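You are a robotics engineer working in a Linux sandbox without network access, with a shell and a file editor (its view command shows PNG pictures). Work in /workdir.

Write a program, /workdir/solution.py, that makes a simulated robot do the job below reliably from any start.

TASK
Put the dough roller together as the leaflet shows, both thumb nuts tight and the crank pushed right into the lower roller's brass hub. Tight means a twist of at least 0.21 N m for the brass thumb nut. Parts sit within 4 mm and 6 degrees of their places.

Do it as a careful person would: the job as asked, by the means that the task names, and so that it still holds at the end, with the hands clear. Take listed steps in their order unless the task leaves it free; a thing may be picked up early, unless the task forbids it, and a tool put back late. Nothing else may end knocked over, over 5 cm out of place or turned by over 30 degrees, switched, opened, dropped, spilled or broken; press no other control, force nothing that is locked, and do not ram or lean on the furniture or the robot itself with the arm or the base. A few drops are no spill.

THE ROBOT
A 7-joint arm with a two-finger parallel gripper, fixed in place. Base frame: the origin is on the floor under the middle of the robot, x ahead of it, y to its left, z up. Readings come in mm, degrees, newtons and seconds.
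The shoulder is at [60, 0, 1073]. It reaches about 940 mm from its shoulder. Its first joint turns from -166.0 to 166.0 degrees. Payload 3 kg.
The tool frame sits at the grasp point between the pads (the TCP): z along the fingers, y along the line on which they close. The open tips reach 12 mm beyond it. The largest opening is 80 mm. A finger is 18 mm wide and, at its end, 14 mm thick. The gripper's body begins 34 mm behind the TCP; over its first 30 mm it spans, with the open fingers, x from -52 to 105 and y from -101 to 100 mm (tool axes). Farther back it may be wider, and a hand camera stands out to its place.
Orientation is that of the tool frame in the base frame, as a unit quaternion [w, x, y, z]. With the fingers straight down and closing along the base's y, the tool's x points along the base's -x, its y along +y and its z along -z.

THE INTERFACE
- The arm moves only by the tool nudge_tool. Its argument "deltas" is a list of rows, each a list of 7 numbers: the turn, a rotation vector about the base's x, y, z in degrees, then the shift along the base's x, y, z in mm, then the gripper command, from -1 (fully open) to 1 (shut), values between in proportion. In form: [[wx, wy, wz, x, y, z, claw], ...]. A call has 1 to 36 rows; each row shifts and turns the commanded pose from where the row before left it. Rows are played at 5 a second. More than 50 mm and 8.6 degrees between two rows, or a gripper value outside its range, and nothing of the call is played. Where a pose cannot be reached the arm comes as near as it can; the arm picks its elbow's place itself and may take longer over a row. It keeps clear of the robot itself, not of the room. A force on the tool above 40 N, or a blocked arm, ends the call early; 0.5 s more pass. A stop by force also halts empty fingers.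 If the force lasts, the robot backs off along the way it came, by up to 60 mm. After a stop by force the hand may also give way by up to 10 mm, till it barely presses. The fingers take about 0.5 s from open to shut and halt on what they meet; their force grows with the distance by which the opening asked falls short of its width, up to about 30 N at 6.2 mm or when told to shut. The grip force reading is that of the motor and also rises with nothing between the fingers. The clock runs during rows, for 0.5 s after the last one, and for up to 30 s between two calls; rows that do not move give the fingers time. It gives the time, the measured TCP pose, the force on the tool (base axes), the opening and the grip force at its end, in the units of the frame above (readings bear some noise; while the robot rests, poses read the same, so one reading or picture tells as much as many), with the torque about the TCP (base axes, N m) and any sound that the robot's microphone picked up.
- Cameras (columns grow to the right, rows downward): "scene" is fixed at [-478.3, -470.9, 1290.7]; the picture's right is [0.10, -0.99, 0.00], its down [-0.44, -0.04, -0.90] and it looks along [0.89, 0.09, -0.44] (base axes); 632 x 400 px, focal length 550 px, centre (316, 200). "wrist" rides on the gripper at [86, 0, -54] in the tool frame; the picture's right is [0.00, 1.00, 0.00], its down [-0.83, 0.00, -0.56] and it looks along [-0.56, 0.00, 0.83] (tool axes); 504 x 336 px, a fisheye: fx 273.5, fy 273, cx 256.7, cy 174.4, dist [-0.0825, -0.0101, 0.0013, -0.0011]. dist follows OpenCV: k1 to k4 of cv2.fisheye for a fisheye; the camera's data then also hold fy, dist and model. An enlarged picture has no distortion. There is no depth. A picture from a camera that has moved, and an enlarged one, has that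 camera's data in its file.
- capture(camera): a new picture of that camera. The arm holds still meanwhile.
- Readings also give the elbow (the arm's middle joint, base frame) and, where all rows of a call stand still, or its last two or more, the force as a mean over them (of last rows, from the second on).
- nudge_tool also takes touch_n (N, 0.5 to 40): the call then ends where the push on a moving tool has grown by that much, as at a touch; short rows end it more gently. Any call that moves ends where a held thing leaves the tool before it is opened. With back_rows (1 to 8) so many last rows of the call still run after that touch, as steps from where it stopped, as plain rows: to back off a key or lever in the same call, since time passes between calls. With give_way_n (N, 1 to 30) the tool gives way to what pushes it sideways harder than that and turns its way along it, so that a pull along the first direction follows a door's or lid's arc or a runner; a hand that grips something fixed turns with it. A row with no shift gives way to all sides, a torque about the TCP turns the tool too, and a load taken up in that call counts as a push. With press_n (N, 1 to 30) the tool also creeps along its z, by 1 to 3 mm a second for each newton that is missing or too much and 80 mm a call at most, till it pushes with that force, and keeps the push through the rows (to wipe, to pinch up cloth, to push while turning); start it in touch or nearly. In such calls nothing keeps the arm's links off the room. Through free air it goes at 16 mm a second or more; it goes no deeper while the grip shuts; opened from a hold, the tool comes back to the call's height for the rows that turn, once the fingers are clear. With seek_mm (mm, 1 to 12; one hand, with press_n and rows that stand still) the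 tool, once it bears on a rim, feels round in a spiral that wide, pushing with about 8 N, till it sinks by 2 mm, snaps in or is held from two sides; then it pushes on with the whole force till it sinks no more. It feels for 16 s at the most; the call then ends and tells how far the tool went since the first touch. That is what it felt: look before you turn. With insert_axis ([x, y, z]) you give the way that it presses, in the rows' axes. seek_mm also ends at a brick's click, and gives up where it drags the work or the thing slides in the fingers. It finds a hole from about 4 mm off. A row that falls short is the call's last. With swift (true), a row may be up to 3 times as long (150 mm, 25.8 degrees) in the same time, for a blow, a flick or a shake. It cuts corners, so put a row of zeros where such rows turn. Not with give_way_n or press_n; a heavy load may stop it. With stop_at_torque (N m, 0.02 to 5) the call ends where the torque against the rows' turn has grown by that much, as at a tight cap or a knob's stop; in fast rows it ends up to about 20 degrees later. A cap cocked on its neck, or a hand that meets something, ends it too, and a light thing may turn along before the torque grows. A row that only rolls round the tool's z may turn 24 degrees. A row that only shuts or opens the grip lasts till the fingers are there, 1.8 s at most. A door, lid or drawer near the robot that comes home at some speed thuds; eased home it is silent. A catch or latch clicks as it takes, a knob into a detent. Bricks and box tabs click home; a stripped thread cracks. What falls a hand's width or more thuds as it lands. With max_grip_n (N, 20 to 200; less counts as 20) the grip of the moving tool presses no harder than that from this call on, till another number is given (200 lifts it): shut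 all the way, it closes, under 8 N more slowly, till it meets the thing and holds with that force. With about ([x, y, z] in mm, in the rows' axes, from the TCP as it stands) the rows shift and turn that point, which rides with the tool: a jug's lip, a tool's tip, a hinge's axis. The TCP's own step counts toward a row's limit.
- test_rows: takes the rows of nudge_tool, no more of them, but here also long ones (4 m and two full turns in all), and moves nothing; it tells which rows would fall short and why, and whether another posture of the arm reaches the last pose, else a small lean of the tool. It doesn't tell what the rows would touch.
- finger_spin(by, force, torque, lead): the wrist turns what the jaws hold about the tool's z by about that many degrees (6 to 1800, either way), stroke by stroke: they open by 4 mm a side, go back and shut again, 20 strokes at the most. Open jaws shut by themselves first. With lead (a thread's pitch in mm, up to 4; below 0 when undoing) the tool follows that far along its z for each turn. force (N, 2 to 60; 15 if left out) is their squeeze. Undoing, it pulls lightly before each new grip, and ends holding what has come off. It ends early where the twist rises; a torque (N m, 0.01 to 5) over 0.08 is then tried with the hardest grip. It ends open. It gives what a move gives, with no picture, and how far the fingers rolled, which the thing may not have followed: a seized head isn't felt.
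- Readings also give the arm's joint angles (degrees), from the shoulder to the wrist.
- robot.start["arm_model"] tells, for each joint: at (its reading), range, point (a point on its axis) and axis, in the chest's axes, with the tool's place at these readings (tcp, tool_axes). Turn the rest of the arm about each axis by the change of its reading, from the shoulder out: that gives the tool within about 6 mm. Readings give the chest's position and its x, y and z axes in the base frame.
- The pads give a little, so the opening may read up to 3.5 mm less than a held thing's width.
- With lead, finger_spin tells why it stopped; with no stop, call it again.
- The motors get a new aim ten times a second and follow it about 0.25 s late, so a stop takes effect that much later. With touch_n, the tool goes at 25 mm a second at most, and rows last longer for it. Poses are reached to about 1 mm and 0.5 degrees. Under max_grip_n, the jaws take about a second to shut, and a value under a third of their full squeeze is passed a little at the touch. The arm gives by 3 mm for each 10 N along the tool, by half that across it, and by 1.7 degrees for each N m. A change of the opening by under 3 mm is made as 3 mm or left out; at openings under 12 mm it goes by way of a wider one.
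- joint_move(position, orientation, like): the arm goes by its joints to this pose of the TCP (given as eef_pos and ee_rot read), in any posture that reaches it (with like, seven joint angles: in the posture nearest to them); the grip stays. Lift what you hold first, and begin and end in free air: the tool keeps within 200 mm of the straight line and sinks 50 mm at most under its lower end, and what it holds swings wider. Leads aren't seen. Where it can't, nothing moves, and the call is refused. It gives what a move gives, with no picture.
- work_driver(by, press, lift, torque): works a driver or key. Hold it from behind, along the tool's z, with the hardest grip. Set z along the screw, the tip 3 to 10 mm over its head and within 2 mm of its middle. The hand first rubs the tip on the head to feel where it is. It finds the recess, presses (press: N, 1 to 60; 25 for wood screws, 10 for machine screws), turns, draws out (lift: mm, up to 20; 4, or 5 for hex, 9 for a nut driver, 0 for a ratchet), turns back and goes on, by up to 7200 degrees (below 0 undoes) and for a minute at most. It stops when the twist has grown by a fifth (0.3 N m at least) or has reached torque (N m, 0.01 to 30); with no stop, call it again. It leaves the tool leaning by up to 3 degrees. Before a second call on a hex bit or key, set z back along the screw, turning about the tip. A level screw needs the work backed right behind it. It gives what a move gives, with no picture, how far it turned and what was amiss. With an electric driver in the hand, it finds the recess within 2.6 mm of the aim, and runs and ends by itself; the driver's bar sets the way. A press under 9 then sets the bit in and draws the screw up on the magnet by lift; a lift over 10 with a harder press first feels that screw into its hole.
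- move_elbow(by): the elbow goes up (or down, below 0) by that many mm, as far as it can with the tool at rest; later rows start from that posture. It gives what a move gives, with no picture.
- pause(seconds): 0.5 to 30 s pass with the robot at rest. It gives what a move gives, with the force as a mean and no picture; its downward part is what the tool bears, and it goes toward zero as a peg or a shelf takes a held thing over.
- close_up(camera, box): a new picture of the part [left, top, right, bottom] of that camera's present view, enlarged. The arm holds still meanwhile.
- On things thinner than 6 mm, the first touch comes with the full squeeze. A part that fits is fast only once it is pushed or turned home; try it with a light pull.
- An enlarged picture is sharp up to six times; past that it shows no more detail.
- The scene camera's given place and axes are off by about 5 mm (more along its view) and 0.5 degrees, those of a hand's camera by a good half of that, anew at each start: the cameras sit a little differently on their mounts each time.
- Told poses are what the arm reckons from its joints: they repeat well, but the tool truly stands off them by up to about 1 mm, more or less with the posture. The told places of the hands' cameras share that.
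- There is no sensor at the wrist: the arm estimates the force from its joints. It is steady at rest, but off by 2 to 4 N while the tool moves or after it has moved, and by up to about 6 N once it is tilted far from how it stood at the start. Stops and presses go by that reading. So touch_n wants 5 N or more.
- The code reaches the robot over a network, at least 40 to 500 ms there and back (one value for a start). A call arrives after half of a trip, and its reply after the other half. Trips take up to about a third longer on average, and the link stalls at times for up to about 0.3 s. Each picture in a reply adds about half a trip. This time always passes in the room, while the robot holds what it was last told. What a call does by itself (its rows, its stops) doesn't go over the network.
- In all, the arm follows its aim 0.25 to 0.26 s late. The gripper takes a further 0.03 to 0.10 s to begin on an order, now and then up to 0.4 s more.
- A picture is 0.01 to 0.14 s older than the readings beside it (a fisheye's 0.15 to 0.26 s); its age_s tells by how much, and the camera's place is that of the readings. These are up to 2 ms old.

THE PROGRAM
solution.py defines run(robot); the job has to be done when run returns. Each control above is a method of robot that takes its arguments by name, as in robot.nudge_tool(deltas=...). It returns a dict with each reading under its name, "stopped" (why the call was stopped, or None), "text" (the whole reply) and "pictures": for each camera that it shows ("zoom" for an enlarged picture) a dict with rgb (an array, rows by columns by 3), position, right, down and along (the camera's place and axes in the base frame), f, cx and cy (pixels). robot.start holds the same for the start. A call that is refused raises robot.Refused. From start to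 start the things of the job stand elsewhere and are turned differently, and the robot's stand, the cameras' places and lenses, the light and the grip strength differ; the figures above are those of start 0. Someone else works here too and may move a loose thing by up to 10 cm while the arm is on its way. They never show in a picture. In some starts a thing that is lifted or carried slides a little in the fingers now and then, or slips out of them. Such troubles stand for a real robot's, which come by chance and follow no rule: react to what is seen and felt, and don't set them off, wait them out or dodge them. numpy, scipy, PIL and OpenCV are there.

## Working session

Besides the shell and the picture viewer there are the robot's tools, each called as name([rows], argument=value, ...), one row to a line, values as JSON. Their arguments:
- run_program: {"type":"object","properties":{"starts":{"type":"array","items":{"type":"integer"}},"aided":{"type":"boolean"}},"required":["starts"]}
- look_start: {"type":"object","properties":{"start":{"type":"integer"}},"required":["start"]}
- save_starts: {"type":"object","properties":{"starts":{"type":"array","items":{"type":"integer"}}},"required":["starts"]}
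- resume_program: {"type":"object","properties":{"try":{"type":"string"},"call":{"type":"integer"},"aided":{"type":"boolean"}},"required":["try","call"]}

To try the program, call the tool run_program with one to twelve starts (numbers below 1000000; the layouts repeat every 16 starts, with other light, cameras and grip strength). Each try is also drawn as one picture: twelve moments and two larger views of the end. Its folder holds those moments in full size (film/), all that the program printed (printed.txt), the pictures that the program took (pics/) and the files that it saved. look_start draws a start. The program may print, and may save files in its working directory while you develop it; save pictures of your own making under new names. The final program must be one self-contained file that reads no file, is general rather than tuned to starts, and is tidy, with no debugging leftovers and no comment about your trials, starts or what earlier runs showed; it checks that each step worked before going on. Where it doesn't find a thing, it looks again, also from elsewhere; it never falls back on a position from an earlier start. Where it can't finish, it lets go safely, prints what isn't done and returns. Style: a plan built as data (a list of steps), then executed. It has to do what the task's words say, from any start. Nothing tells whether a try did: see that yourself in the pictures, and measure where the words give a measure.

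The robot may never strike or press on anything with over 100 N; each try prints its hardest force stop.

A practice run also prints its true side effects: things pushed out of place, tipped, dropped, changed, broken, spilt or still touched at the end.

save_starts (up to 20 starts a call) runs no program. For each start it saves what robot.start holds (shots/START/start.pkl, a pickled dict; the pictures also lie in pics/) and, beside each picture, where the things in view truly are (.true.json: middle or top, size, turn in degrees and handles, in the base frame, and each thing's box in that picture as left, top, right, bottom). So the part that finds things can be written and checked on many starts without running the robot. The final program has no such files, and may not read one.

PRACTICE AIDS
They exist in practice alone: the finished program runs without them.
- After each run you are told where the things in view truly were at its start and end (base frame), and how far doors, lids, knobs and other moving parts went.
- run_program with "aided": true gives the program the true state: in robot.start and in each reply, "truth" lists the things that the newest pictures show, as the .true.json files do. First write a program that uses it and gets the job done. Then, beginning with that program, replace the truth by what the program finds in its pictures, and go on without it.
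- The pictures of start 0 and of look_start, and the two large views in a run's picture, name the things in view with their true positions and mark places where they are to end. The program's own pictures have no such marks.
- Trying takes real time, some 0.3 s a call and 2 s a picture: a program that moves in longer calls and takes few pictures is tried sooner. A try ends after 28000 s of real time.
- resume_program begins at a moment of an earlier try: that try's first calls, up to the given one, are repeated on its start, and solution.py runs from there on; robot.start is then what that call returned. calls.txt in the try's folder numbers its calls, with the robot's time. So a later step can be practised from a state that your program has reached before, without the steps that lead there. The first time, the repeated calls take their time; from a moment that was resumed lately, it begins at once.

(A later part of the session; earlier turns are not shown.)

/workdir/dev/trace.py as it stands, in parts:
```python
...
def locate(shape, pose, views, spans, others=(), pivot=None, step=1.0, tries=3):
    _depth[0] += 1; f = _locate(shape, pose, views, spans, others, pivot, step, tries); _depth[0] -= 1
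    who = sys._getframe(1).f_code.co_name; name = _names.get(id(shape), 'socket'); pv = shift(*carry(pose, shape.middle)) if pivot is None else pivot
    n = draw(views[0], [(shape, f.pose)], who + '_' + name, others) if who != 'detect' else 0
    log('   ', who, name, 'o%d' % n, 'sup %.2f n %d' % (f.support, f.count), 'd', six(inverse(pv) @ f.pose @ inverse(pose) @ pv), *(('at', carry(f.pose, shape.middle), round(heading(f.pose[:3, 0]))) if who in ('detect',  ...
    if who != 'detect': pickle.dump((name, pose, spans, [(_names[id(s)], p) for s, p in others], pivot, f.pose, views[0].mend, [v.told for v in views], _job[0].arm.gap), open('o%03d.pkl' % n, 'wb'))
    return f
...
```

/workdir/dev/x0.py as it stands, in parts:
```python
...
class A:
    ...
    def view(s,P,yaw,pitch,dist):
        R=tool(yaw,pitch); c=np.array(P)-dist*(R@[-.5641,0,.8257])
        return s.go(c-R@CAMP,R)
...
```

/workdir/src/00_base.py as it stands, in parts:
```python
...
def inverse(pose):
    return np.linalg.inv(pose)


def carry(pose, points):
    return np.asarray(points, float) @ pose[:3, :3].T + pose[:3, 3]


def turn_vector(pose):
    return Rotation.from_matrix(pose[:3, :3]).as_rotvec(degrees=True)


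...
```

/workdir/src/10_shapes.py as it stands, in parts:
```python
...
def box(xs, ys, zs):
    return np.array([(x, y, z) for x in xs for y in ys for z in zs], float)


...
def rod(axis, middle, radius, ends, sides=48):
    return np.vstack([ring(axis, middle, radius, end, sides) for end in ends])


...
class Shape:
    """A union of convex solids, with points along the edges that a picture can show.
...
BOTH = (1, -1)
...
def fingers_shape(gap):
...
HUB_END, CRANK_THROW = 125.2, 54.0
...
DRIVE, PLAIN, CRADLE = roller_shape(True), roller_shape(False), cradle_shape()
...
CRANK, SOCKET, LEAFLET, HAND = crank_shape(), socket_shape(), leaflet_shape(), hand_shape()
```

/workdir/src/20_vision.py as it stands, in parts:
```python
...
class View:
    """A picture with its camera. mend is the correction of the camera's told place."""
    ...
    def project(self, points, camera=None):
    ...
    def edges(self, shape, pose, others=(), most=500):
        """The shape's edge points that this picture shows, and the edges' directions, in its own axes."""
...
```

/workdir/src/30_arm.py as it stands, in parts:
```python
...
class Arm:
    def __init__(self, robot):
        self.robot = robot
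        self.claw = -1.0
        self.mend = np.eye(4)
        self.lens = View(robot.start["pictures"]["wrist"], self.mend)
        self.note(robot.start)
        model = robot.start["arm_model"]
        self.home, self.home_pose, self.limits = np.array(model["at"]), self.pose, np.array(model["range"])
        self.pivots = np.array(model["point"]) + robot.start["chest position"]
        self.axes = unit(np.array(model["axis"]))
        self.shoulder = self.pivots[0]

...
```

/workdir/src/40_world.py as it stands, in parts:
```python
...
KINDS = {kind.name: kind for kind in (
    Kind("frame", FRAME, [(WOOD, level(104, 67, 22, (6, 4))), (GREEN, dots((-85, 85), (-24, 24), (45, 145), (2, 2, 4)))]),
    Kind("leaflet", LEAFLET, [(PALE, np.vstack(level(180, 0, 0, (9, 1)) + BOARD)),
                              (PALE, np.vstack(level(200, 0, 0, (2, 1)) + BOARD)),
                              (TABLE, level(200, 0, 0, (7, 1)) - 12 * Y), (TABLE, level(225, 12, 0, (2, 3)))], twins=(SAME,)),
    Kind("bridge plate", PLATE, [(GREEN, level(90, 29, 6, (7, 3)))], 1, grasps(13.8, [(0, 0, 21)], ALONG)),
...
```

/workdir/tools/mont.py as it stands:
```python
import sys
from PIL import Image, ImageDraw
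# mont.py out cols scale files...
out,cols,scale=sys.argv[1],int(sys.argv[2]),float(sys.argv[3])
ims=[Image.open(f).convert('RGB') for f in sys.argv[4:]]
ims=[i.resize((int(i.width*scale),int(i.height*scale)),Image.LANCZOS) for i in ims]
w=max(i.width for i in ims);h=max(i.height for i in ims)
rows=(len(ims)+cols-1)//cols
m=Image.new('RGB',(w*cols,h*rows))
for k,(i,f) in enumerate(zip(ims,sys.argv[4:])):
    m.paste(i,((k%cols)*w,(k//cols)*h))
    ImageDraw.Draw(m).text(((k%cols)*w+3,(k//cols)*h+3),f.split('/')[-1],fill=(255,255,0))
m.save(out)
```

View /tmp/m.jpg

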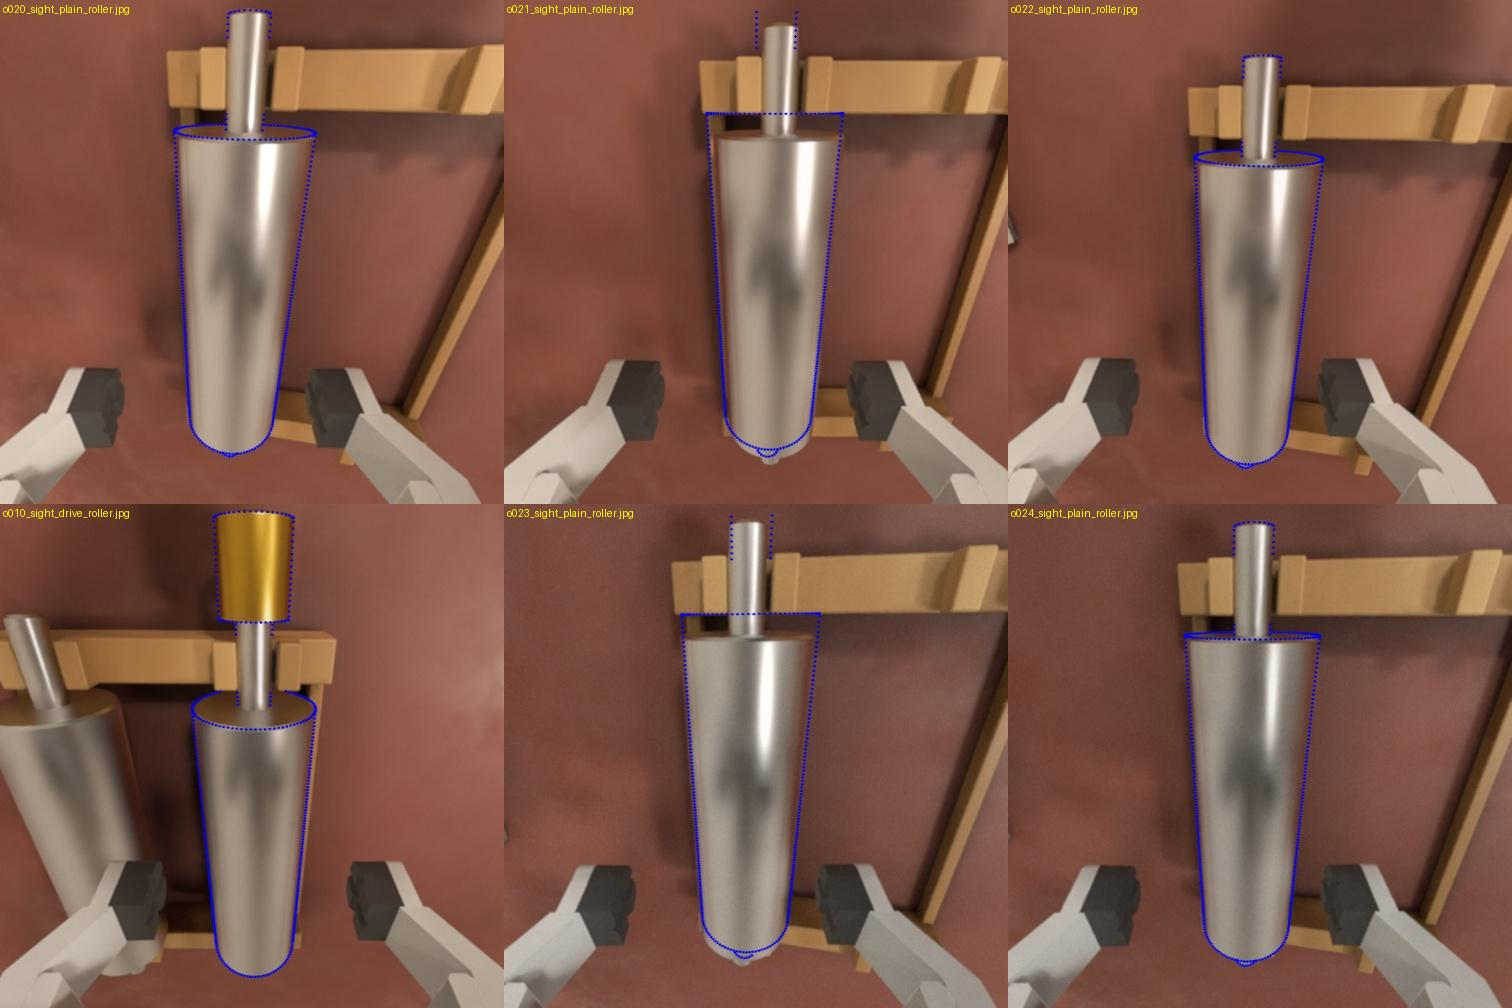

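```bash
cd /workdir; python - <<'E'
from PIL import Image
a=Image.open('runs/021_start17/pics/164_zoom.png'); print(a.size)
import os
print(sorted(os.listdir('runs/021_start17/pics'))[60:110])
E
grep -n "close_up" runs/021_start17/calls.txt | head -40; cat runs/021_start34/log.txt | cut -c1-170 | grep -v detect | head -90
```

```text
(504, 504)
['153_zoom.json', '153_zoom.png', '156_zoom.json', '156_zoom.png', '164_zoom.json', '164_zoom.png', '168_zoom.json', '168_zoom.png', '179_zoom.json', '179_zoom.png', '188_zoom.json', '188_zoom.png', '192_zoom.json', '192_zoom.png', '195_wrist.json', '195_wrist.png', '197_wrist.json', '197_wrist.png', '199_wrist.json', '199_wrist.png', '202_wrist.json', '202_wrist.png', '204_wrist.json', '204_wrist.png', '206_wrist.json', '206_wrist.png', '208_wrist.json', '208_wrist.png', '212_zoom.json', '212_zoom.png', '215_zoom.json', '215_zoom.png', '218_wrist.json', '218_wrist.png', '220_wrist.json', '220_wrist.png', '222_wrist.json', '222_wrist.png', '225_wrist.json', '225_wrist.png', '227_wrist.json', '227_wrist.png', '229_wrist.json', '229_wrist.png', '231_wrist.json', '231_wrist.png', '235_zoom.json', '235_zoom.png', '238_wrist.json', '238_wrist.png']
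21:21 56.8 s close_up
23:23 61.5 s close_up
25:25 65.1 s close_up
27:27 69.6 s close_up
29:29 73.0 s close_up
31:31 78.1 s close_up
33:33 104.9 s close_up
36:36 112.2 s close_up
47:47 130.2 s close_up
54:54 153.3 s close_up
57:57 164.8 s close_up
68:68 185.5 s close_up
74:74 200.4 s close_up
77:77 209.0 s close_up
84:84 225.5 s close_up
91:91 241.1 s close_up
94:94 248.3 s close_up
105:105 268.2 s close_up
115:115 286.4 s close_up
118:118 297.4 s close_up
126:126 313.3 s close_up
128:128 321.2 s close_up
136:136 335.3 s close_up
139:139 344.1 s close_up
150:150 361.9 s close_up
158:158 376.4 s close_up
161:161 383.2 s close_up
179:179 434.3 s close_up
182:182 438.0 s close_up
200:200 489.8 s close_up
218:218 541.9 s close_up
236:236 592.9 s close_up
239:239 596.6 s close_up
257:257 647.6 s close_up
275:275 699.1 s close_up
   0 STEP #0 find the frame and the leaflet t 0.0 J [ 74  -6   1 122   0  64  75]
  36 STEP #18 measure the frame t 32.3 J [  24   13   -1  115    0   23 -180]
  56     fit frame sup 0.87 n 3000 d [ 4.6 -0.7 -3.9  0.  -0.   0.4] at [412.8 541.8 739.7   0.1   0.  134.8] mend [ 2.5 -1.   1.5  0.1  0.1  0.2]
  56 STEP #31 find the parts t 69.1 J [  48    8    9  120  -20   30 -144]
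  82 STEP #31 choose the crank's side t 69.1 J [  48    8    9  120  -20   30 -144]
  94   side yaw 134.80794880973866
  94 STEP #33 flour pan onto the base t 95.3 J [ 56  10   4 133  -1  36  16]
  95   take flour pan [729.6 488.3 749.7] cost 1.5 open 18.5
 101     sight flour pan o1 sup 0.85 n 465 d [ 3.   0.5  0.3 -0.   0.  -0.4] at [732.5 488.8 749.9] 56
 101   took False gap 18.7
 104   take flour pan [732.5 488.8 749.9] cost 2.0 open 18.5
 110     sight flour pan o2 sup 0.81 n 374 d [-0.3 -3.  -0.2 -0.1 -0.  -0.2] at [732.3 485.8 749.7] 56
 119   took True gap 2.5
 119   put_down
 127     stop #51 ommanded pose now lies on the row's line, as far along as the tool got [582.2, 445.3, 758.7] F [1.6, 1.0, 1.0] gap 2.5
 128   take flour pan [654.9 444.8 749.7] cost 0.0 open 18.5
 132     sight flour pan o3 sup 0.88 n 470 d [-1.9  1.9 -0.4 -0.   0.  -0.5] at [653.  446.7 749.3] 0
 139   took True gap 2.5
 152     check_grasp flour pan o4 sup 0.85 n 295 d [-0.2 -0.1  4.7  1.5  0.9  0.4]
 152     fit frame sup 0.93 n 482 d [ 0.3 -0.3  0.1 -0.  -0.   0.1]
 163   inserted [ 0.4  0.8 -1.   0.3 -0.3 -0.3] F [2.  0.3 1. ]
 168     check_seat flour pan o5 sup 0.98 n 369 d [ 1.5 -0.2  1.8 -0.9  0.1 -0. ]
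 168 STEP #71 first lower bearing block t 174.8 J [ 44  30  16  98 -17  63 -27]
 170   take bearing block [127.2 699.2 762.9] cost 0.5 open 40.8
 175     sight bearing block o6 sup 0.86 n 500 d [-0.7 -0.7  0.3  0.  -0.  -1.4] at [126.5 698.5 763.2] 1
 181   took True gap 24.8
 187     check_grasp bearing block o7 sup 0.81 n 495 d [-0.1  0.6 -0.5 -0.1  0.7  0. ]
 187     fit frame sup 0.96 n 359 d [-0.1 -0.1 -0.1 -0.   0.  -0. ]
 193   inserted [ 0.2  0.1 32.3 -0.2 -0.  -0.3] F [2.2 0.  1.2]
 198     check_seat bearing block o8 sup 0.91 n 500 d [-0.  -0.8  1.3  0.3  0.2  0. ]
 198 STEP #90 second lower bearing block t 212.1 J [ 38  32  27  99 -18  53 -72]
 200   take bearing block [256.2 486.3 762.8] cost 0.5 open 40.8
 205     sight bearing block o9 sup 0.94 n 500 d [0.  1.5 0.4 0.  0.  3. ] at [256.3 487.8 763.2] -12
 211   took True gap 24.8
 220     check_grasp bearing block o10 sup 0.81 n 498 d [ 0.1  0.6 -0.7  0.1  0.4  0.1]
 220     fit frame sup 0.80 n 360 d [-0.9  0.3 -0.   0.  -0.  -0.1]
 228   inserted [-2.   0.7 32.2  0.2 -0.1  0.2] F [0.8 1.1 0.9]
 233     check_seat bearing block o11 sup 0.93 n 500 d [-0.9  0.7  1.9  0.  -0.3 -0.1]
 233 STEP #112 drive roller t 253.0 J [ 35  24  13 109  -7  48 -73]
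 234   take drive roller [193.4 775.1 767.5] cost 2.5 open 60.4
 239     sight drive roller o12 sup 0.78 n 362 d [-0.2 -0.2  0.3 -0.  -0.   0.3] at [193.1 774.9 767.8] -55
 244   took True gap 44.3
 251     check_grasp drive roller o13 sup 0.82 n 290 d [-0.2  0.4  0.2  0.  -1.3 -0.4]
 251     fit frame sup 0.84 n 304 d [-0.7 -0.4  0.1  0.  -0.   0. ]
 256     stop #127 ommanded pose now lies on the row's line, as far along as the tool got [394.5, 560.2, 854.9] F [0.8, 1.3, -2.3] gap 44.3
 258     stop #128 ommanded pose now lies on the row's line, as far along as the tool got [394.8, 560.4, 853.6] F [0.3, 0.4, -0.7] gap 44.3
 263     check_grasp drive roller o14 sup 0.82 n 320 d [-0.5  0.4 -1.2  0.   8.9  0.3]
 263     fit frame sup 0.84 n 232 d [-0.7 -0.2  0.   0.  -0.   0. ]
 267     check_grasp drive roller o15 sup 0.86 n 343 d [-0.1 -0.2  0.5  0.   0.7  0.3]
 267     fit frame sup 0.84 n 260 d [-0.7 -0.2  0.2  0.  -0.   0.1]
 271     stop #135 ommanded pose now lies on the row's line, as far along as the tool got [393.9, 560.7, 860.1] F [2.3, 0.0, -4.1] gap 44.3
 272     stop #136 ommanded pose now lies on the row's line, as far along as the tool got [393.9, 560.6, 856.5] F [0.7, 0.9, -3.6] gap 44.3
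 277     check_grasp drive roller o16 sup 0.85 n 340 d [-0.5 -0.  -0.  -0.   9.   0. ]
 277     fit frame sup 0.73 n 84 d [-0.9 -0.3  0.1 -0.  -0.   0.1]
 277   TROUBLE #139 insert the drive roller can't be fitted the way it is held
 277   put_down
 286     stop #142 ommanded pose now lies on the row's line, as far along as the tool got [669.4, 422.3, 764.7] F [2.0, 0.5, -3.3] gap 44.3
 288   look_again
 325   take drive roller [662.  434.1 762. ] cost 0.0 open 60.4
 339     sight drive roller o17 sup 0.72 n 361 d [ 0.7 -0.  -0.3  0.   0.   0.2] at [662.7 434.1 761.8] -60
 345   took True gap 44.3
 357     check_grasp drive roller o18 sup 0.83 n 199 d [-1.1  0.5 -0.9  0.  -0.  -0.2]
 357     fit frame sup 0.81 n 331 d [-0.1  0.6  0.1 -0.   0.  -0.1]
 368     stop #181 ommanded pose now lies on the row's line, as far along as the tool got [414.5, 540.9, 832.0] F [3.1, 0.6, -3.5] gap 44.3
 368   inserted [-0.4 -0.   0.6  0.1 -0.2  0.1] F [ 3.1  0.6 -3.5]
 373     check_seat drive roller o19 sup 0.84 n 429 d [-0.9 -0.1  0.6  2.1  0.7  0. ]
 373 STEP #185 first upper bearing block t 414.4 J [ 50  22  10  99 -18  64 -67]
 374   take bearing block [388.5 733.5 762.9] cost 1.0 open 40.8
 379     sight bearing block o20 sup 0.92 n 500 d [-0.4 -2.1  0.4  0.  -0.  -1.2] at [388.1 731.5 763.3] 116
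 386   took True gap 24.8
 398     check_grasp bearing block o21 sup 0.84 n 494 d [-0.2  0.6 -0.1 -0.5  0.2  0.1]
 398     fit frame sup 0.87 n 335 d [ 0.1  0.  -0.  -0.  -0.   0. ]
 407   inserted [-0.6  0.4  1.4 -0.   0.2  0.1] F [-0.4 -1.4  5.2]
 413     check_seat bearing block o22 sup 0.86 n 500 d [-0.1 -1.1  2.7 -1.1  0.6  0.7]
 413 STEP #205 second upper bearing block t 452.9 J [61 39  4 80 -3 74  1]
 414   TROUBLE #205 put_in the hand can't get at the bearing block
 414   look_again
 448   TROUBLE #220 put_in the hand can't get at the bearing block
 448   look_again
 487   TROUBLE #235 put_in the hand can't get at the bearing block
 487   look_again
 527   TROUBLE #251 put_in the hand can't get at the bearing block
 527   look_again
 560   TROUBLE #266 put_in the hand can't get at the bearing block
 560   look_again
 597   TROUBLE #281 put_in the hand can't get at the bearing block
 597   look_again
 639   TROUBLE #297 put_in the hand can't get at the bearing block
 644 END
```

```bash
cd /workdir; python - <<'E'
from PIL import Image
a=Image.open('runs/021_start17/pics/164_zoom.png').crop((120,0,400,260)).resize((840,780),Image.LANCZOS); a.save('/tmp/a.png')
E
python tools/mont.py /tmp/m.jpg 3 1 runs/021_start17/pics/037_zoom.png runs/021_start19/pics/037_zoom.png runs/021_start34/pics/037_zoom.png runs/021_start34/o013*.jpg runs/021_start34/o014*.jpg runs/021_start34/o016*.jpg; ls runs/021_start19/pics runs/021_start34/pics | grep zoom.png | head -20 | tr '\n' ' '
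```

```text
026_zoom.png 028_zoom.png 031_zoom.png 034_zoom.png 036_zoom.png 039_zoom.png 042_zoom.png 046_zoom.png 059_zoom.png 072_zoom.png 077_zoom.png 087_zoom.png 094_zoom.png 098_zoom.png 108_zoom.png 115_zoom.png 119_zoom.png 149_zoom.png 158_zoom.png 169_zoom.png Traceback (most recent call last):
  File "/workdir/tools/mont.py", line 5, in <module>
    ims=[Image.open(f).convert('RGB') for f in sys.argv[4:]]
         ~~~~~~~~~~^^^
    fp = builtins.open(filename, "rb")
FileNotFoundError: [Errno 2] No such file or directory: 'runs/021_start19/pics/037_zoom.png'
```

View /tmp/a.png

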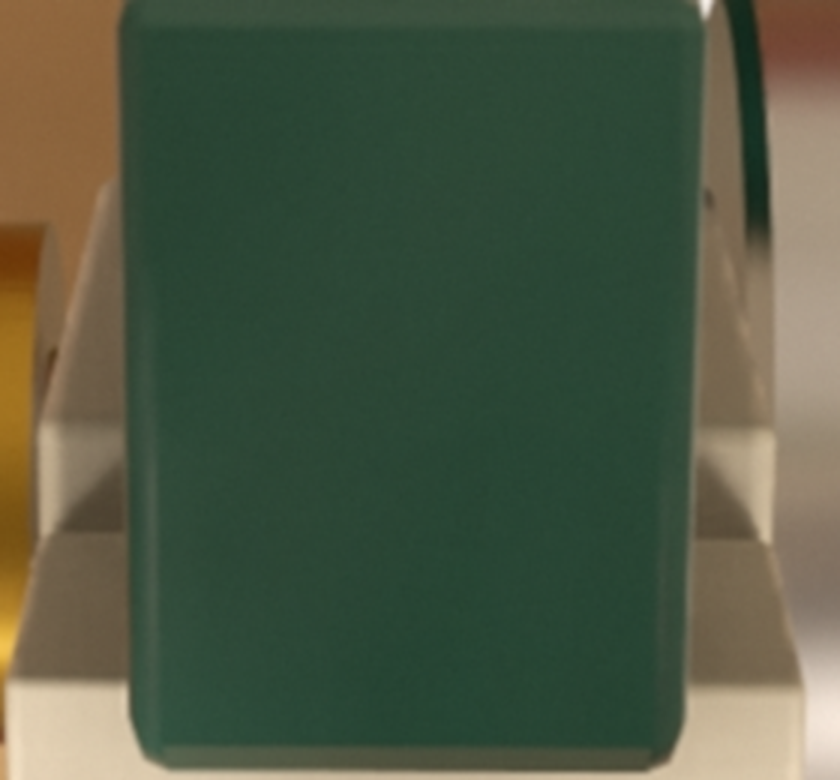

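View /tmp/m.jpg

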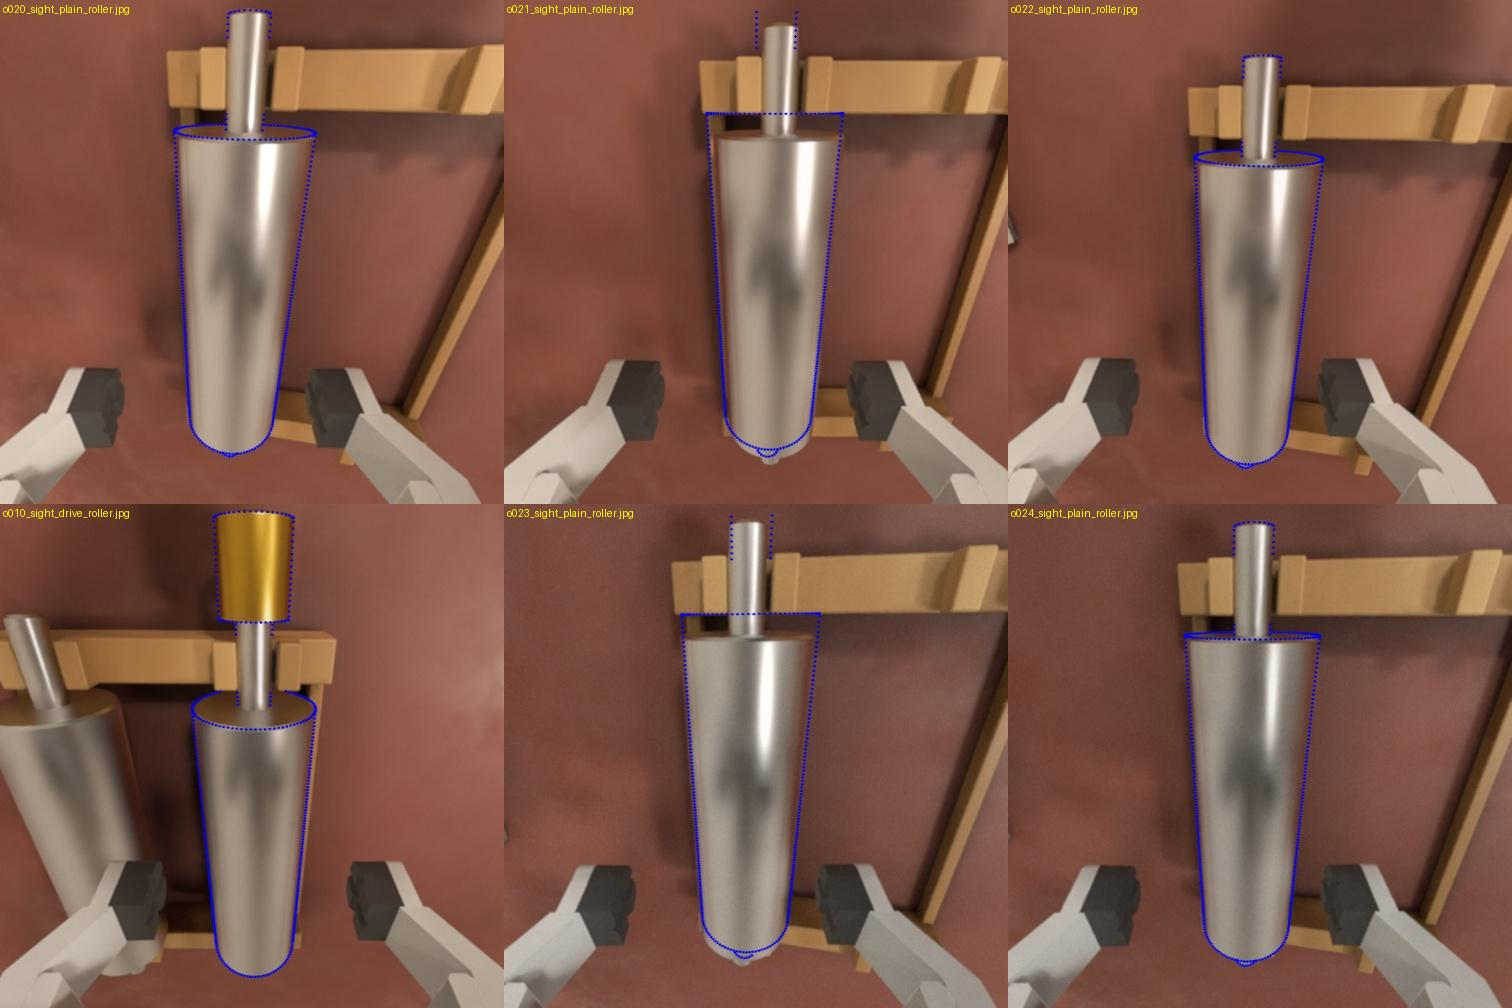

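```bash
cd /workdir; cat dev/data.py dev/off.py dev/t_plan.py; cat > dev/rep.py <<'E'
"""replay helpers: load(run, n) -> dict with view, pose, spans, others, pivot"""
import glob, json, pickle, os, sys, numpy as np
from PIL import Image
exec(''.join(open(f).read() for f in sorted(glob.glob('/workdir/src/*.py'))))
np.set_printoptions(precision=1, suppress=True, linewidth=220)
def pics(run):
    out = []
    for f in sorted(glob.glob('/workdir/runs/%s/pics/*.json' % run), key=lambda s: int(os.path.basename(s).split('_')[0])):
        if 'true' in f: continue
        d = json.load(open(f)); d['file'] = f[:-5] + '.png'; out.append(d)
    return out
def mkview(d, mend, gap=80):
    d = dict(d); d['rgb'] = np.array(Image.open(d['file']).convert('RGB'))
    v = View(d, mend); v.covers = [(fingers_shape(round(gap)), v.tool)]; v.file = d['file']; return v
_c = {}
def load(run, n):
    name, pose, spans, others, pivot, found, mend, tolds, gap = pickle.load(open('/workdir/runs/%s/o%03d.pkl' % (run, n), 'rb'))
    if run not in _c: _c[run] = pics(run)
    views = []
    for t in tolds:
        ds = [d for d in _c[run] if np.linalg.norm(np.array(d['position']) - t[:3, 3]) < 0.01 and np.linalg.norm(np.array(d['along']) - t[:3, 2]) < 0.002]
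        views.append(mkview(ds[0], mend, gap))
    shape = KINDS[name].shape if name in KINDS else SOCKET
    return dict(name=name, shape=shape, pose=pose, spans=spans, others=[(KINDS[k].shape, p) for k, p in others], pivot=pivot, found=found, views=views)
def overlay(view, items, others=()):
    im = np.ascontiguousarray(view.rgb[..., ::-1])
    for k, (shape, pose) in enumerate(items):
        pts, _ = view.edges(shape, pose, others, 500)
        for u in view.project(carry(pose, pts)):
            cv2.circle(im, tuple((u * 8).round().astype(int)), 5, ((255, 0, 0), (255, 0, 255))[k % 2], -1, cv2.LINE_AA, 3)
    return im
def six(pose): return np.r_[pose[:3, 3], turn_vector(pose)]
E
cd dev; python - <<'E'
from rep import *
r=load('021_start17',20); print(r['views'][0].file)
Image.open(r['views'][0].file).crop((120,0,400,260)).resize((840,780),Image.LANCZOS).save('/tmp/a.png')
for run in ('021_start17','021_start19','021_start34'):
    z=[d['file'] for d in pics(run) if 'zoom' in d['file']]
    print(z[6])
E
```

```text
from off import *
from PIL import Image
def load(f, mend=None):
    d=json.load(open(f[:-4]+'.json')); d['rgb']=np.array(Image.open(f).convert('RGB')); v=View(d, np.eye(4) if mend is None else mend)
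    if 'scene' not in f: v.covers=[(fingers_shape(80),v.tool),(HAND,v.tool)][:1]
    return v
def views(s,kind='wrist'):
    d=glob.glob(f'/workdir/runs/00[89]_start{s}')[0]
    return [load(f) for f in sorted(glob.glob(d+f'/pics/*{kind}.png')) if not (kind=='wrist' and '000_' in f)]
import sys; sys.path.insert(0,'/workdir')
import json, glob, pickle, time
from solution import *
np.set_printoptions(precision=1, suppress=True, linewidth=200)
NAMES={'dough roller frame':'frame','steel flour pan':'flour pan','cream bearing block':'bearing block','black pressure pad':'pressure pad','green bridge plate':'bridge plate','crank with a red handle':'crank','brass thumb nut':'thumb nut','wooden roller cradle':'cradle'}
OFF={'drive roller':shift(-12.5,0,27.7),'plain roller':shift(0,0,27.7),'crank':shift(-42,-27,8),'leaflet':shift(0,-96.5,0)}
def true_things(T):
    out=[]
    for t in T:
        n=NAMES.get(t['name'],t['name'])
        if n in KINDS: out.append(Thing(KINDS[n], shift(*t['centre'][:2],740)@turn(t['yaw']*Z)@OFF.get(n,SAME), {'frame':.3,'leaflet':8}.get(n,3)))
    return out
def truth(s):
    T=json.load(open(glob.glob(f'/workdir/runs/00[89]_start{s}')[0]+'/truth.json'))
    for f in glob.glob(f'/workdir/shots/{s}/pics/*.true.json'):
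        d=json.load(open(f)); d=d if isinstance(d,list) else d.get('things',[])
        for t in d:
            if not any(u['name']==t['name'] and np.linalg.norm(np.subtract(u['centre'],t['centre']))<5 for u in T): T.append(t)
    return T
class Fake:
    def __init__(s,n): s.start=pickle.load(open(f'/workdir/shots/{n}/start.pkl','rb'))
def world(s):
    return World(Arm(Fake(s)),740,true_things(truth(s)))
_w=world
def world(s):
    w=_w(s)
    if not w.all('leaflet'):
        x,y,yaw={6:(624.8,620.4,-43.2),10:(563.9,724.7,-45.8),14:(482.1,670.2,-46)}[s]
        w.things.append(Thing(KINDS['leaflet'],shift(x,y,740)@turn(yaw*Z),8))
    w.ground=carry(w.all('leaflet')[0].pose,box((-520,520),(-420,150),(0,)))[:,:2]; return w
from off import *
def carry_to(w,th,g,op,goal):
    arm=w.arm; tool=th.pose@g.pose; arm.gap=op
    try:
        r1=w.route(w.above(tool)); arm.aim=shift(z=30)@tool; arm.gap=g.width; w.things.remove(th)
        r2=w.route(goal,(th.shape,inverse(g.pose))); arm.aim=shift(z=30)@goal
        info='z1 %.0f z2 %.0f'%(max(p[2,3] for p in r1),max(p[2,3] for p in r2))
    except Trouble as e: info='TROUBLE '+str(e); arm.aim=arm.home_pose
    if th not in w.things: w.things.append(th)
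    return info
for s in map(int,sys.argv[1:]):
    w=world(s); arm=w.arm; t0=time.time(); print('start',s)
    if s in (11,): w.frame.pose=w.frame.pose@turn(180*Z)
    for step in PLAN:
        if not step.part: continue
        t=time.time()
        for _ in range(3):
            c=w.choose(step)
            if c: break
            a=w.choose_aside(step)
            if not a: break
            th,g,op=a; P=w.spot(th,g); print('   aside',th.kind.name,'for',step.text,'cost',g.cost,w.taking(th,g),carry_to(w,th,g,op,w.above(P@g.pose)),'t %.1f'%(time.time()-t)); th.pose=P
        if not c: print('   NONE',step.text); continue
        th,g,op=c; pl=w.placing(step,g); tk=w.taking(th,g); t1=time.time(); tool=th.pose@g.pose
        info=carry_to(w,th,g,op,w.frame.pose@shift(*(step.hover*np.array(step.way)))@pl[1]@g.pose)
        if pl[0]+tk[0]>(21 if 'lower' in step.text else 5) or 'TROU' in info or time.time()-t>4 or len(sys.argv)==2:
            print('   %-28s take %.1f open %.0f lean'%(step.text,tk[0],op),attitude(tool)[1],'place %.1f short %.1f'%(pl[0],pl[2]),info,'t %.1f %.1f'%(t1-t,time.time()-t1))
        th.seat=pl[1]; th.pose=w.frame.pose@pl[1]; th.doubt=.3
/workdir/runs/021_start17/pics/192_zoom.png
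/workdir/runs/021_start17/pics/043_zoom.png
/workdir/runs/021_start19/pics/042_zoom.png
/workdir/runs/021_start34/pics/042_zoom.png
```

View /tmp/a.png

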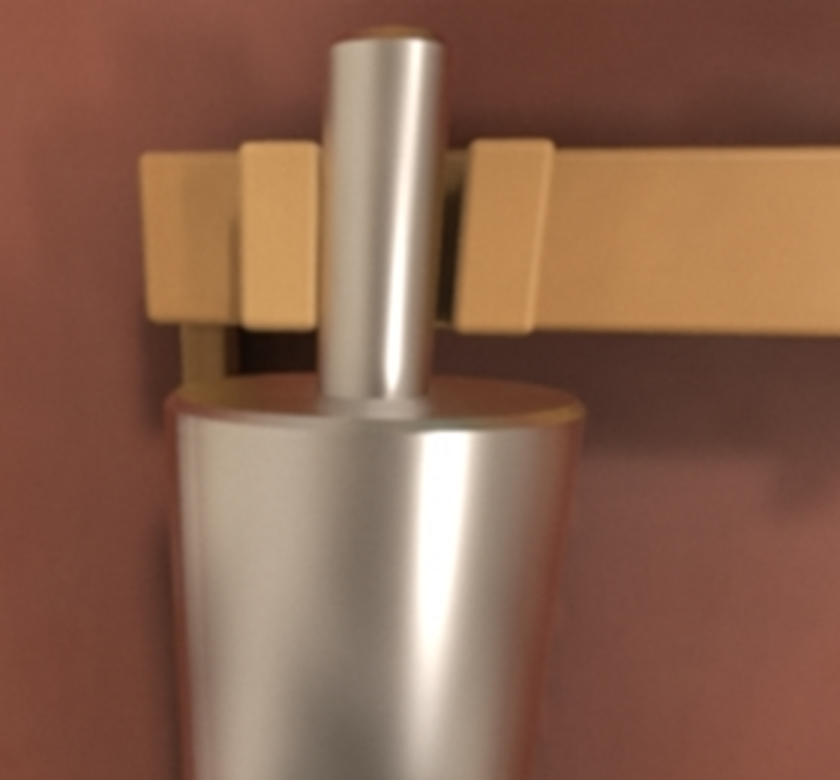

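```bash
cd /workdir/dev; cat > t_rol.py <<'E'
from rep import *
import rep
cr = Shape([box((75 * s, 93 * s), (-65, 65), (0, 21.5)) for s in BOTH] + [box((-75, 75), (57 * s, 65 * s), (0, 12)) for s in BOTH], 3.0)
def rs(hub, shows):
    solids = [rod(0, (0, 0), 22.5, (-70.4, 70.4)), rod(0, (0, 0), 6, (-100, 100), 24)]
    return Shape(solids + [rod(0, (0, 0), 11.3, (99.5, HUB_END))] * hub, 1.5, shows=shows)
variants = {'all': None, 'ends': lambda p: abs(p[:, 0]) > 66, 'third': lambda p: (abs(p[:, 0]) > 66) | (abs(p[:, 0]) % 4.5 < 1.5), 'sixth': lambda p: (abs(p[:, 0]) > 66) | (abs(p[:, 0]) % 9 < 1.5)}
shapes = {(k, h): rs(h, f) for k, f in variants.items() for h in (0, 1)}
for run in ('021_start17', '021_start19', '021_start34'):
    for f in sorted(glob.glob('/workdir/runs/%s/o*roller.jpg' % run)):
        n = int(os.path.basename(f)[1:4]); r = load(run, n)
        others = [(cr if s is CRADLE else s, p) for s, p in r['others']]
        out = []
        for k in variants:
            sh = shapes[k, int(r['name'] == 'drive roller')]
            g = locate(sh, r['pose'], r['views'], r['spans'], others, r['pivot'])
            out.append('%s %.2f %s' % (k, g.support, carry(g.pose, sh.middle) if 'sight' in f else six(inverse(r['found']) @ g.pose)[[0, 1, 2, 4, 5]]))
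        print(run[-2:], os.path.basename(f)[:22], ' | '.join(out))
E
python t_rol.py; python ../tools/mont.py /tmp/m.jpg 3 1 ../runs/021_start17/pics/043_zoom.png ../runs/021_start19/pics/042_zoom.png ../runs/021_start34/pics/042_zoom.png ../runs/021_start34/o013*.jpg ../runs/021_start34/o014*.jpg ../runs/021_start34/o016*.jpg
```

```text
17 o010_sight_drive_rolle all 0.77 [227.7 580.7 768.3] | ends 0.68 [227.7 580.7 768.3] | third 0.72 [227.7 580.7 768.3] | sixth 0.70 [227.7 580.7 768.3]
17 o011_check_grasp_drive all 0.81 [0. 0. 0. 0. 0.] | ends 0.81 [ 0.  -0.1  0.8  1.9  0.1] | third 0.80 [-0.  -0.   0.4  1.7  0.1] | sixth 0.81 [-0.   0.   0.4  1.7  0.1]
17 o012_check_seat_drive_ all 0.87 [-0.  0.  0.  0. -0.] | ends 0.85 [ 0.1  0.1  0.3 -0.2 -0. ] | third 0.85 [ 0.1  0.   0.2 -0.1  0. ] | sixth 0.85 [ 0.1  0.1  0.2 -0.1 -0. ]
17 o020_sight_plain_rolle all 0.47 [282.5 631.9 768.5] | ends 0.65 [282.4 631.9 768.5] | third 0.51 [282.8 632.3 768.5] | sixth 0.56 [282.8 632.3 768.5]
17 o021_sight_plain_rolle all 0.66 [287.4 627.7 768.3] | ends 0.66 [282.8 632.  768.6] | third 0.64 [282.2 632.8 768.3] | sixth 0.64 [282.2 632.8 768.3]
17 o022_sight_plain_rolle all 0.45 [282.2 632.6 768.3] | ends 0.57 [282.2 632.5 768.4] | third 0.52 [282.7 631.8 768.5] | sixth 0.53 [282.2 632.6 768.3]
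17 o023_sight_plain_rolle all 0.47 [284.6 625.9 768.6] | ends 0.63 [283.  632.1 768.6] | third 0.51 [283.  632.1 768.6] | sixth 0.56 [283.  632.1 768.6]
17 o024_sight_plain_rolle all 0.46 [281.6 631.1 768.4] | ends 0.61 [282.1 632.6 768.3] | third 0.52 [282.7 631.8 768.5] | sixth 0.59 [283.1 632.2 768.5]
17 o025_sight_plain_rolle all 0.61 [284.  632.7 768.2] | ends 0.64 [282.8 631.8 768.5] | third 0.51 [287.3 627.5 768.4] | sixth 0.64 [282.2 632.6 768.2]
17 o026_sight_plain_rolle all 0.44 [283.6 632.8 768.3] | ends 0.62 [282.4 631.8 768.3] | third 0.51 [282.1 632.6 768.2] | sixth 0.55 [282.1 632.6 768.2]
17 o027_sight_plain_rolle all 0.47 [281.5 631.  768.5] | ends 0.61 [282.9 631.9 768.6] | third 0.49 [282.5 631.5 768.6] | sixth 0.54 [282.4 631.5 768.6]
17 o028_sight_plain_rolle all 0.43 [284.  632.9 768.3] | ends 0.61 [282.2 631.7 768.5] | third 0.53 [282.2 631.7 768.4] | sixth 0.56 [282.2 631.7 768.5]
19 o010_sight_drive_rolle all 0.82 [191.  631.6 768.5] | ends 0.74 [191.  631.6 768.5] | third 0.78 [191.  631.6 768.5] | sixth 0.77 [191.  631.6 768.5]
19 o011_sight_drive_rolle all 0.83 [189.5 630.8 768.5] | ends 0.77 [189.3 630.6 768.6] | third 0.79 [189.5 630.8 768.5] | sixth 0.78 [189.5 630.7 768.6]
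19 o012_check_grasp_drive all 0.82 [-0.  0.  0. -0.  0.] | ends 0.88 [ 0.6  0.1 -0.   0.9 -0.1] | third 0.83 [ 0.5  0.1  0.9  1.2 -0.1] | sixth 0.83 [ 0.5  0.1  0.9  1.1 -0.1]
19 o013_check_seat_drive_ all 0.88 [ 0.  0.  0.  0. -0.] | ends 0.83 [-0.4  0.  -0.7  0.3  0. ] | third 0.84 [-0.2  0.  -0.4  0.2  0. ] | sixth 0.86 [-0.1 -0.  -0.2  0.1  0. ]
19 o023_sight_plain_rolle all 0.51 [242.2 689.3 768.4] | ends 0.58 [241.4 688.9 768.5] | third 0.48 [241.5 689.  768.5] | sixth 0.49 [240.6 687.9 768.5]
19 o024_sight_plain_rolle all 0.47 [240.5 688.  768.5] | ends 0.62 [240.4 687.9 768.5] | third 0.56 [240.4 688.  768.5] | sixth 0.58 [240.4 687.9 768.5]
19 o025_sight_plain_rolle all 0.52 [243.2 682.5 768.3] | ends 0.61 [240.4 687.8 768.6] | third 0.55 [243.3 682.5 768.3] | sixth 0.55 [243.3 682.6 768.3]
19 o026_sight_plain_rolle all 0.48 [241.8 689.5 768.4] | ends 0.58 [240.3 688.1 768.5] | third 0.48 [240.3 688.1 768.5] | sixth 0.52 [240.3 688.1 768.5]
19 o027_sight_plain_rolle all 0.46 [243.3 682.6 768.4] | ends 0.57 [240.7 688.2 768.5] | third 0.50 [239.9 688.8 768.2] | sixth 0.53 [240.7 688.2 768.5]
19 o028_sight_plain_rolle all 0.47 [243.  682.7 768.2] | ends 0.58 [240.3 688.3 768.5] | third 0.48 [239.5 688.9 768.4] | sixth 0.52 [240.2 688.3 768.5]
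19 o029_sight_plain_rolle all 0.45 [240.2 687.9 768.4] | ends 0.54 [239.6 688.6 768.3] | third 0.49 [239.6 688.7 768.3] | sixth 0.52 [239.6 688.7 768.3]
34 o012_sight_drive_rolle all 0.77 [193.2 774.9 767.8] | ends 0.64 [193.1 775.  767.6] | third 0.69 [193.1 775.  767.7] | sixth 0.68 [193.1 775.  767.7]
34 o013_check_grasp_drive all 0.82 [-0.  0.  0. -0. -0.] | ends 0.77 [-0.2  0.3 -0.2  0.1 -0.3] | third 0.81 [-0.1  0.  -0.1  0.1 -0.1] | sixth 0.80 [-0.1  0.  -0.1  0.1 -0.1]
34 o014_check_grasp_drive all 0.82 [-0.  0.  0.  0.  0.] | ends 0.85 [-1.1 -0.4 -2.1 -0.1  0.4] | third 0.84 [ 0.  -0.1  0.1  0.1  0.1] | sixth 0.86 [ 0.1 -0.1  0.2  0.1  0.1]
34 o015_check_grasp_drive all 0.86 [ 0.  0.  0. -0. -0.] | ends 0.82 [-1.1  0.1 -1.   0.9  0. ] | third 0.85 [ 0. -0.  0.  0.  0.] | sixth 0.85 [-0. -0. -0.  0.  0.]
34 o016_check_grasp_drive all 0.85 [-0.  0.  0.  0. -0.] | ends 0.91 [ 0.  -0.2  0.3  0.2  0.2] | third 0.85 [ 0.  -0.1  0.   0.   0. ] | sixth 0.87 [ 0.  -0.1  0.1  0.1  0.1]
34 o017_sight_drive_rolle all 0.72 [662.7 434.1 761.8] | ends 0.64 [662.1 434.5 762. ] | third 0.64 [662.4 434.6 761.9] | sixth 0.64 [662.2 434.6 762. ]
34 o018_check_grasp_drive all 0.83 [0. 0. 0. 0. 0.] | ends 0.77 [-0.4  0.1 -6.   1.  -0.1] | third 0.82 [-0.1 -0.  -0.1  0.2 -0. ] | sixth 0.79 [-0.5 -0.2  1.  -1.4 -0.2]
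34 o019_check_seat_drive_ all 0.84 [-0. -0.  0. -0.  0.] | ends 0.77 [-0.1 -0.1  0.2  0.2  0. ] | third 0.81 [-0.  -0.   0.1  0.1  0. ] | sixth 0.79 [ 0. -0. -0. -0.  0.]
```

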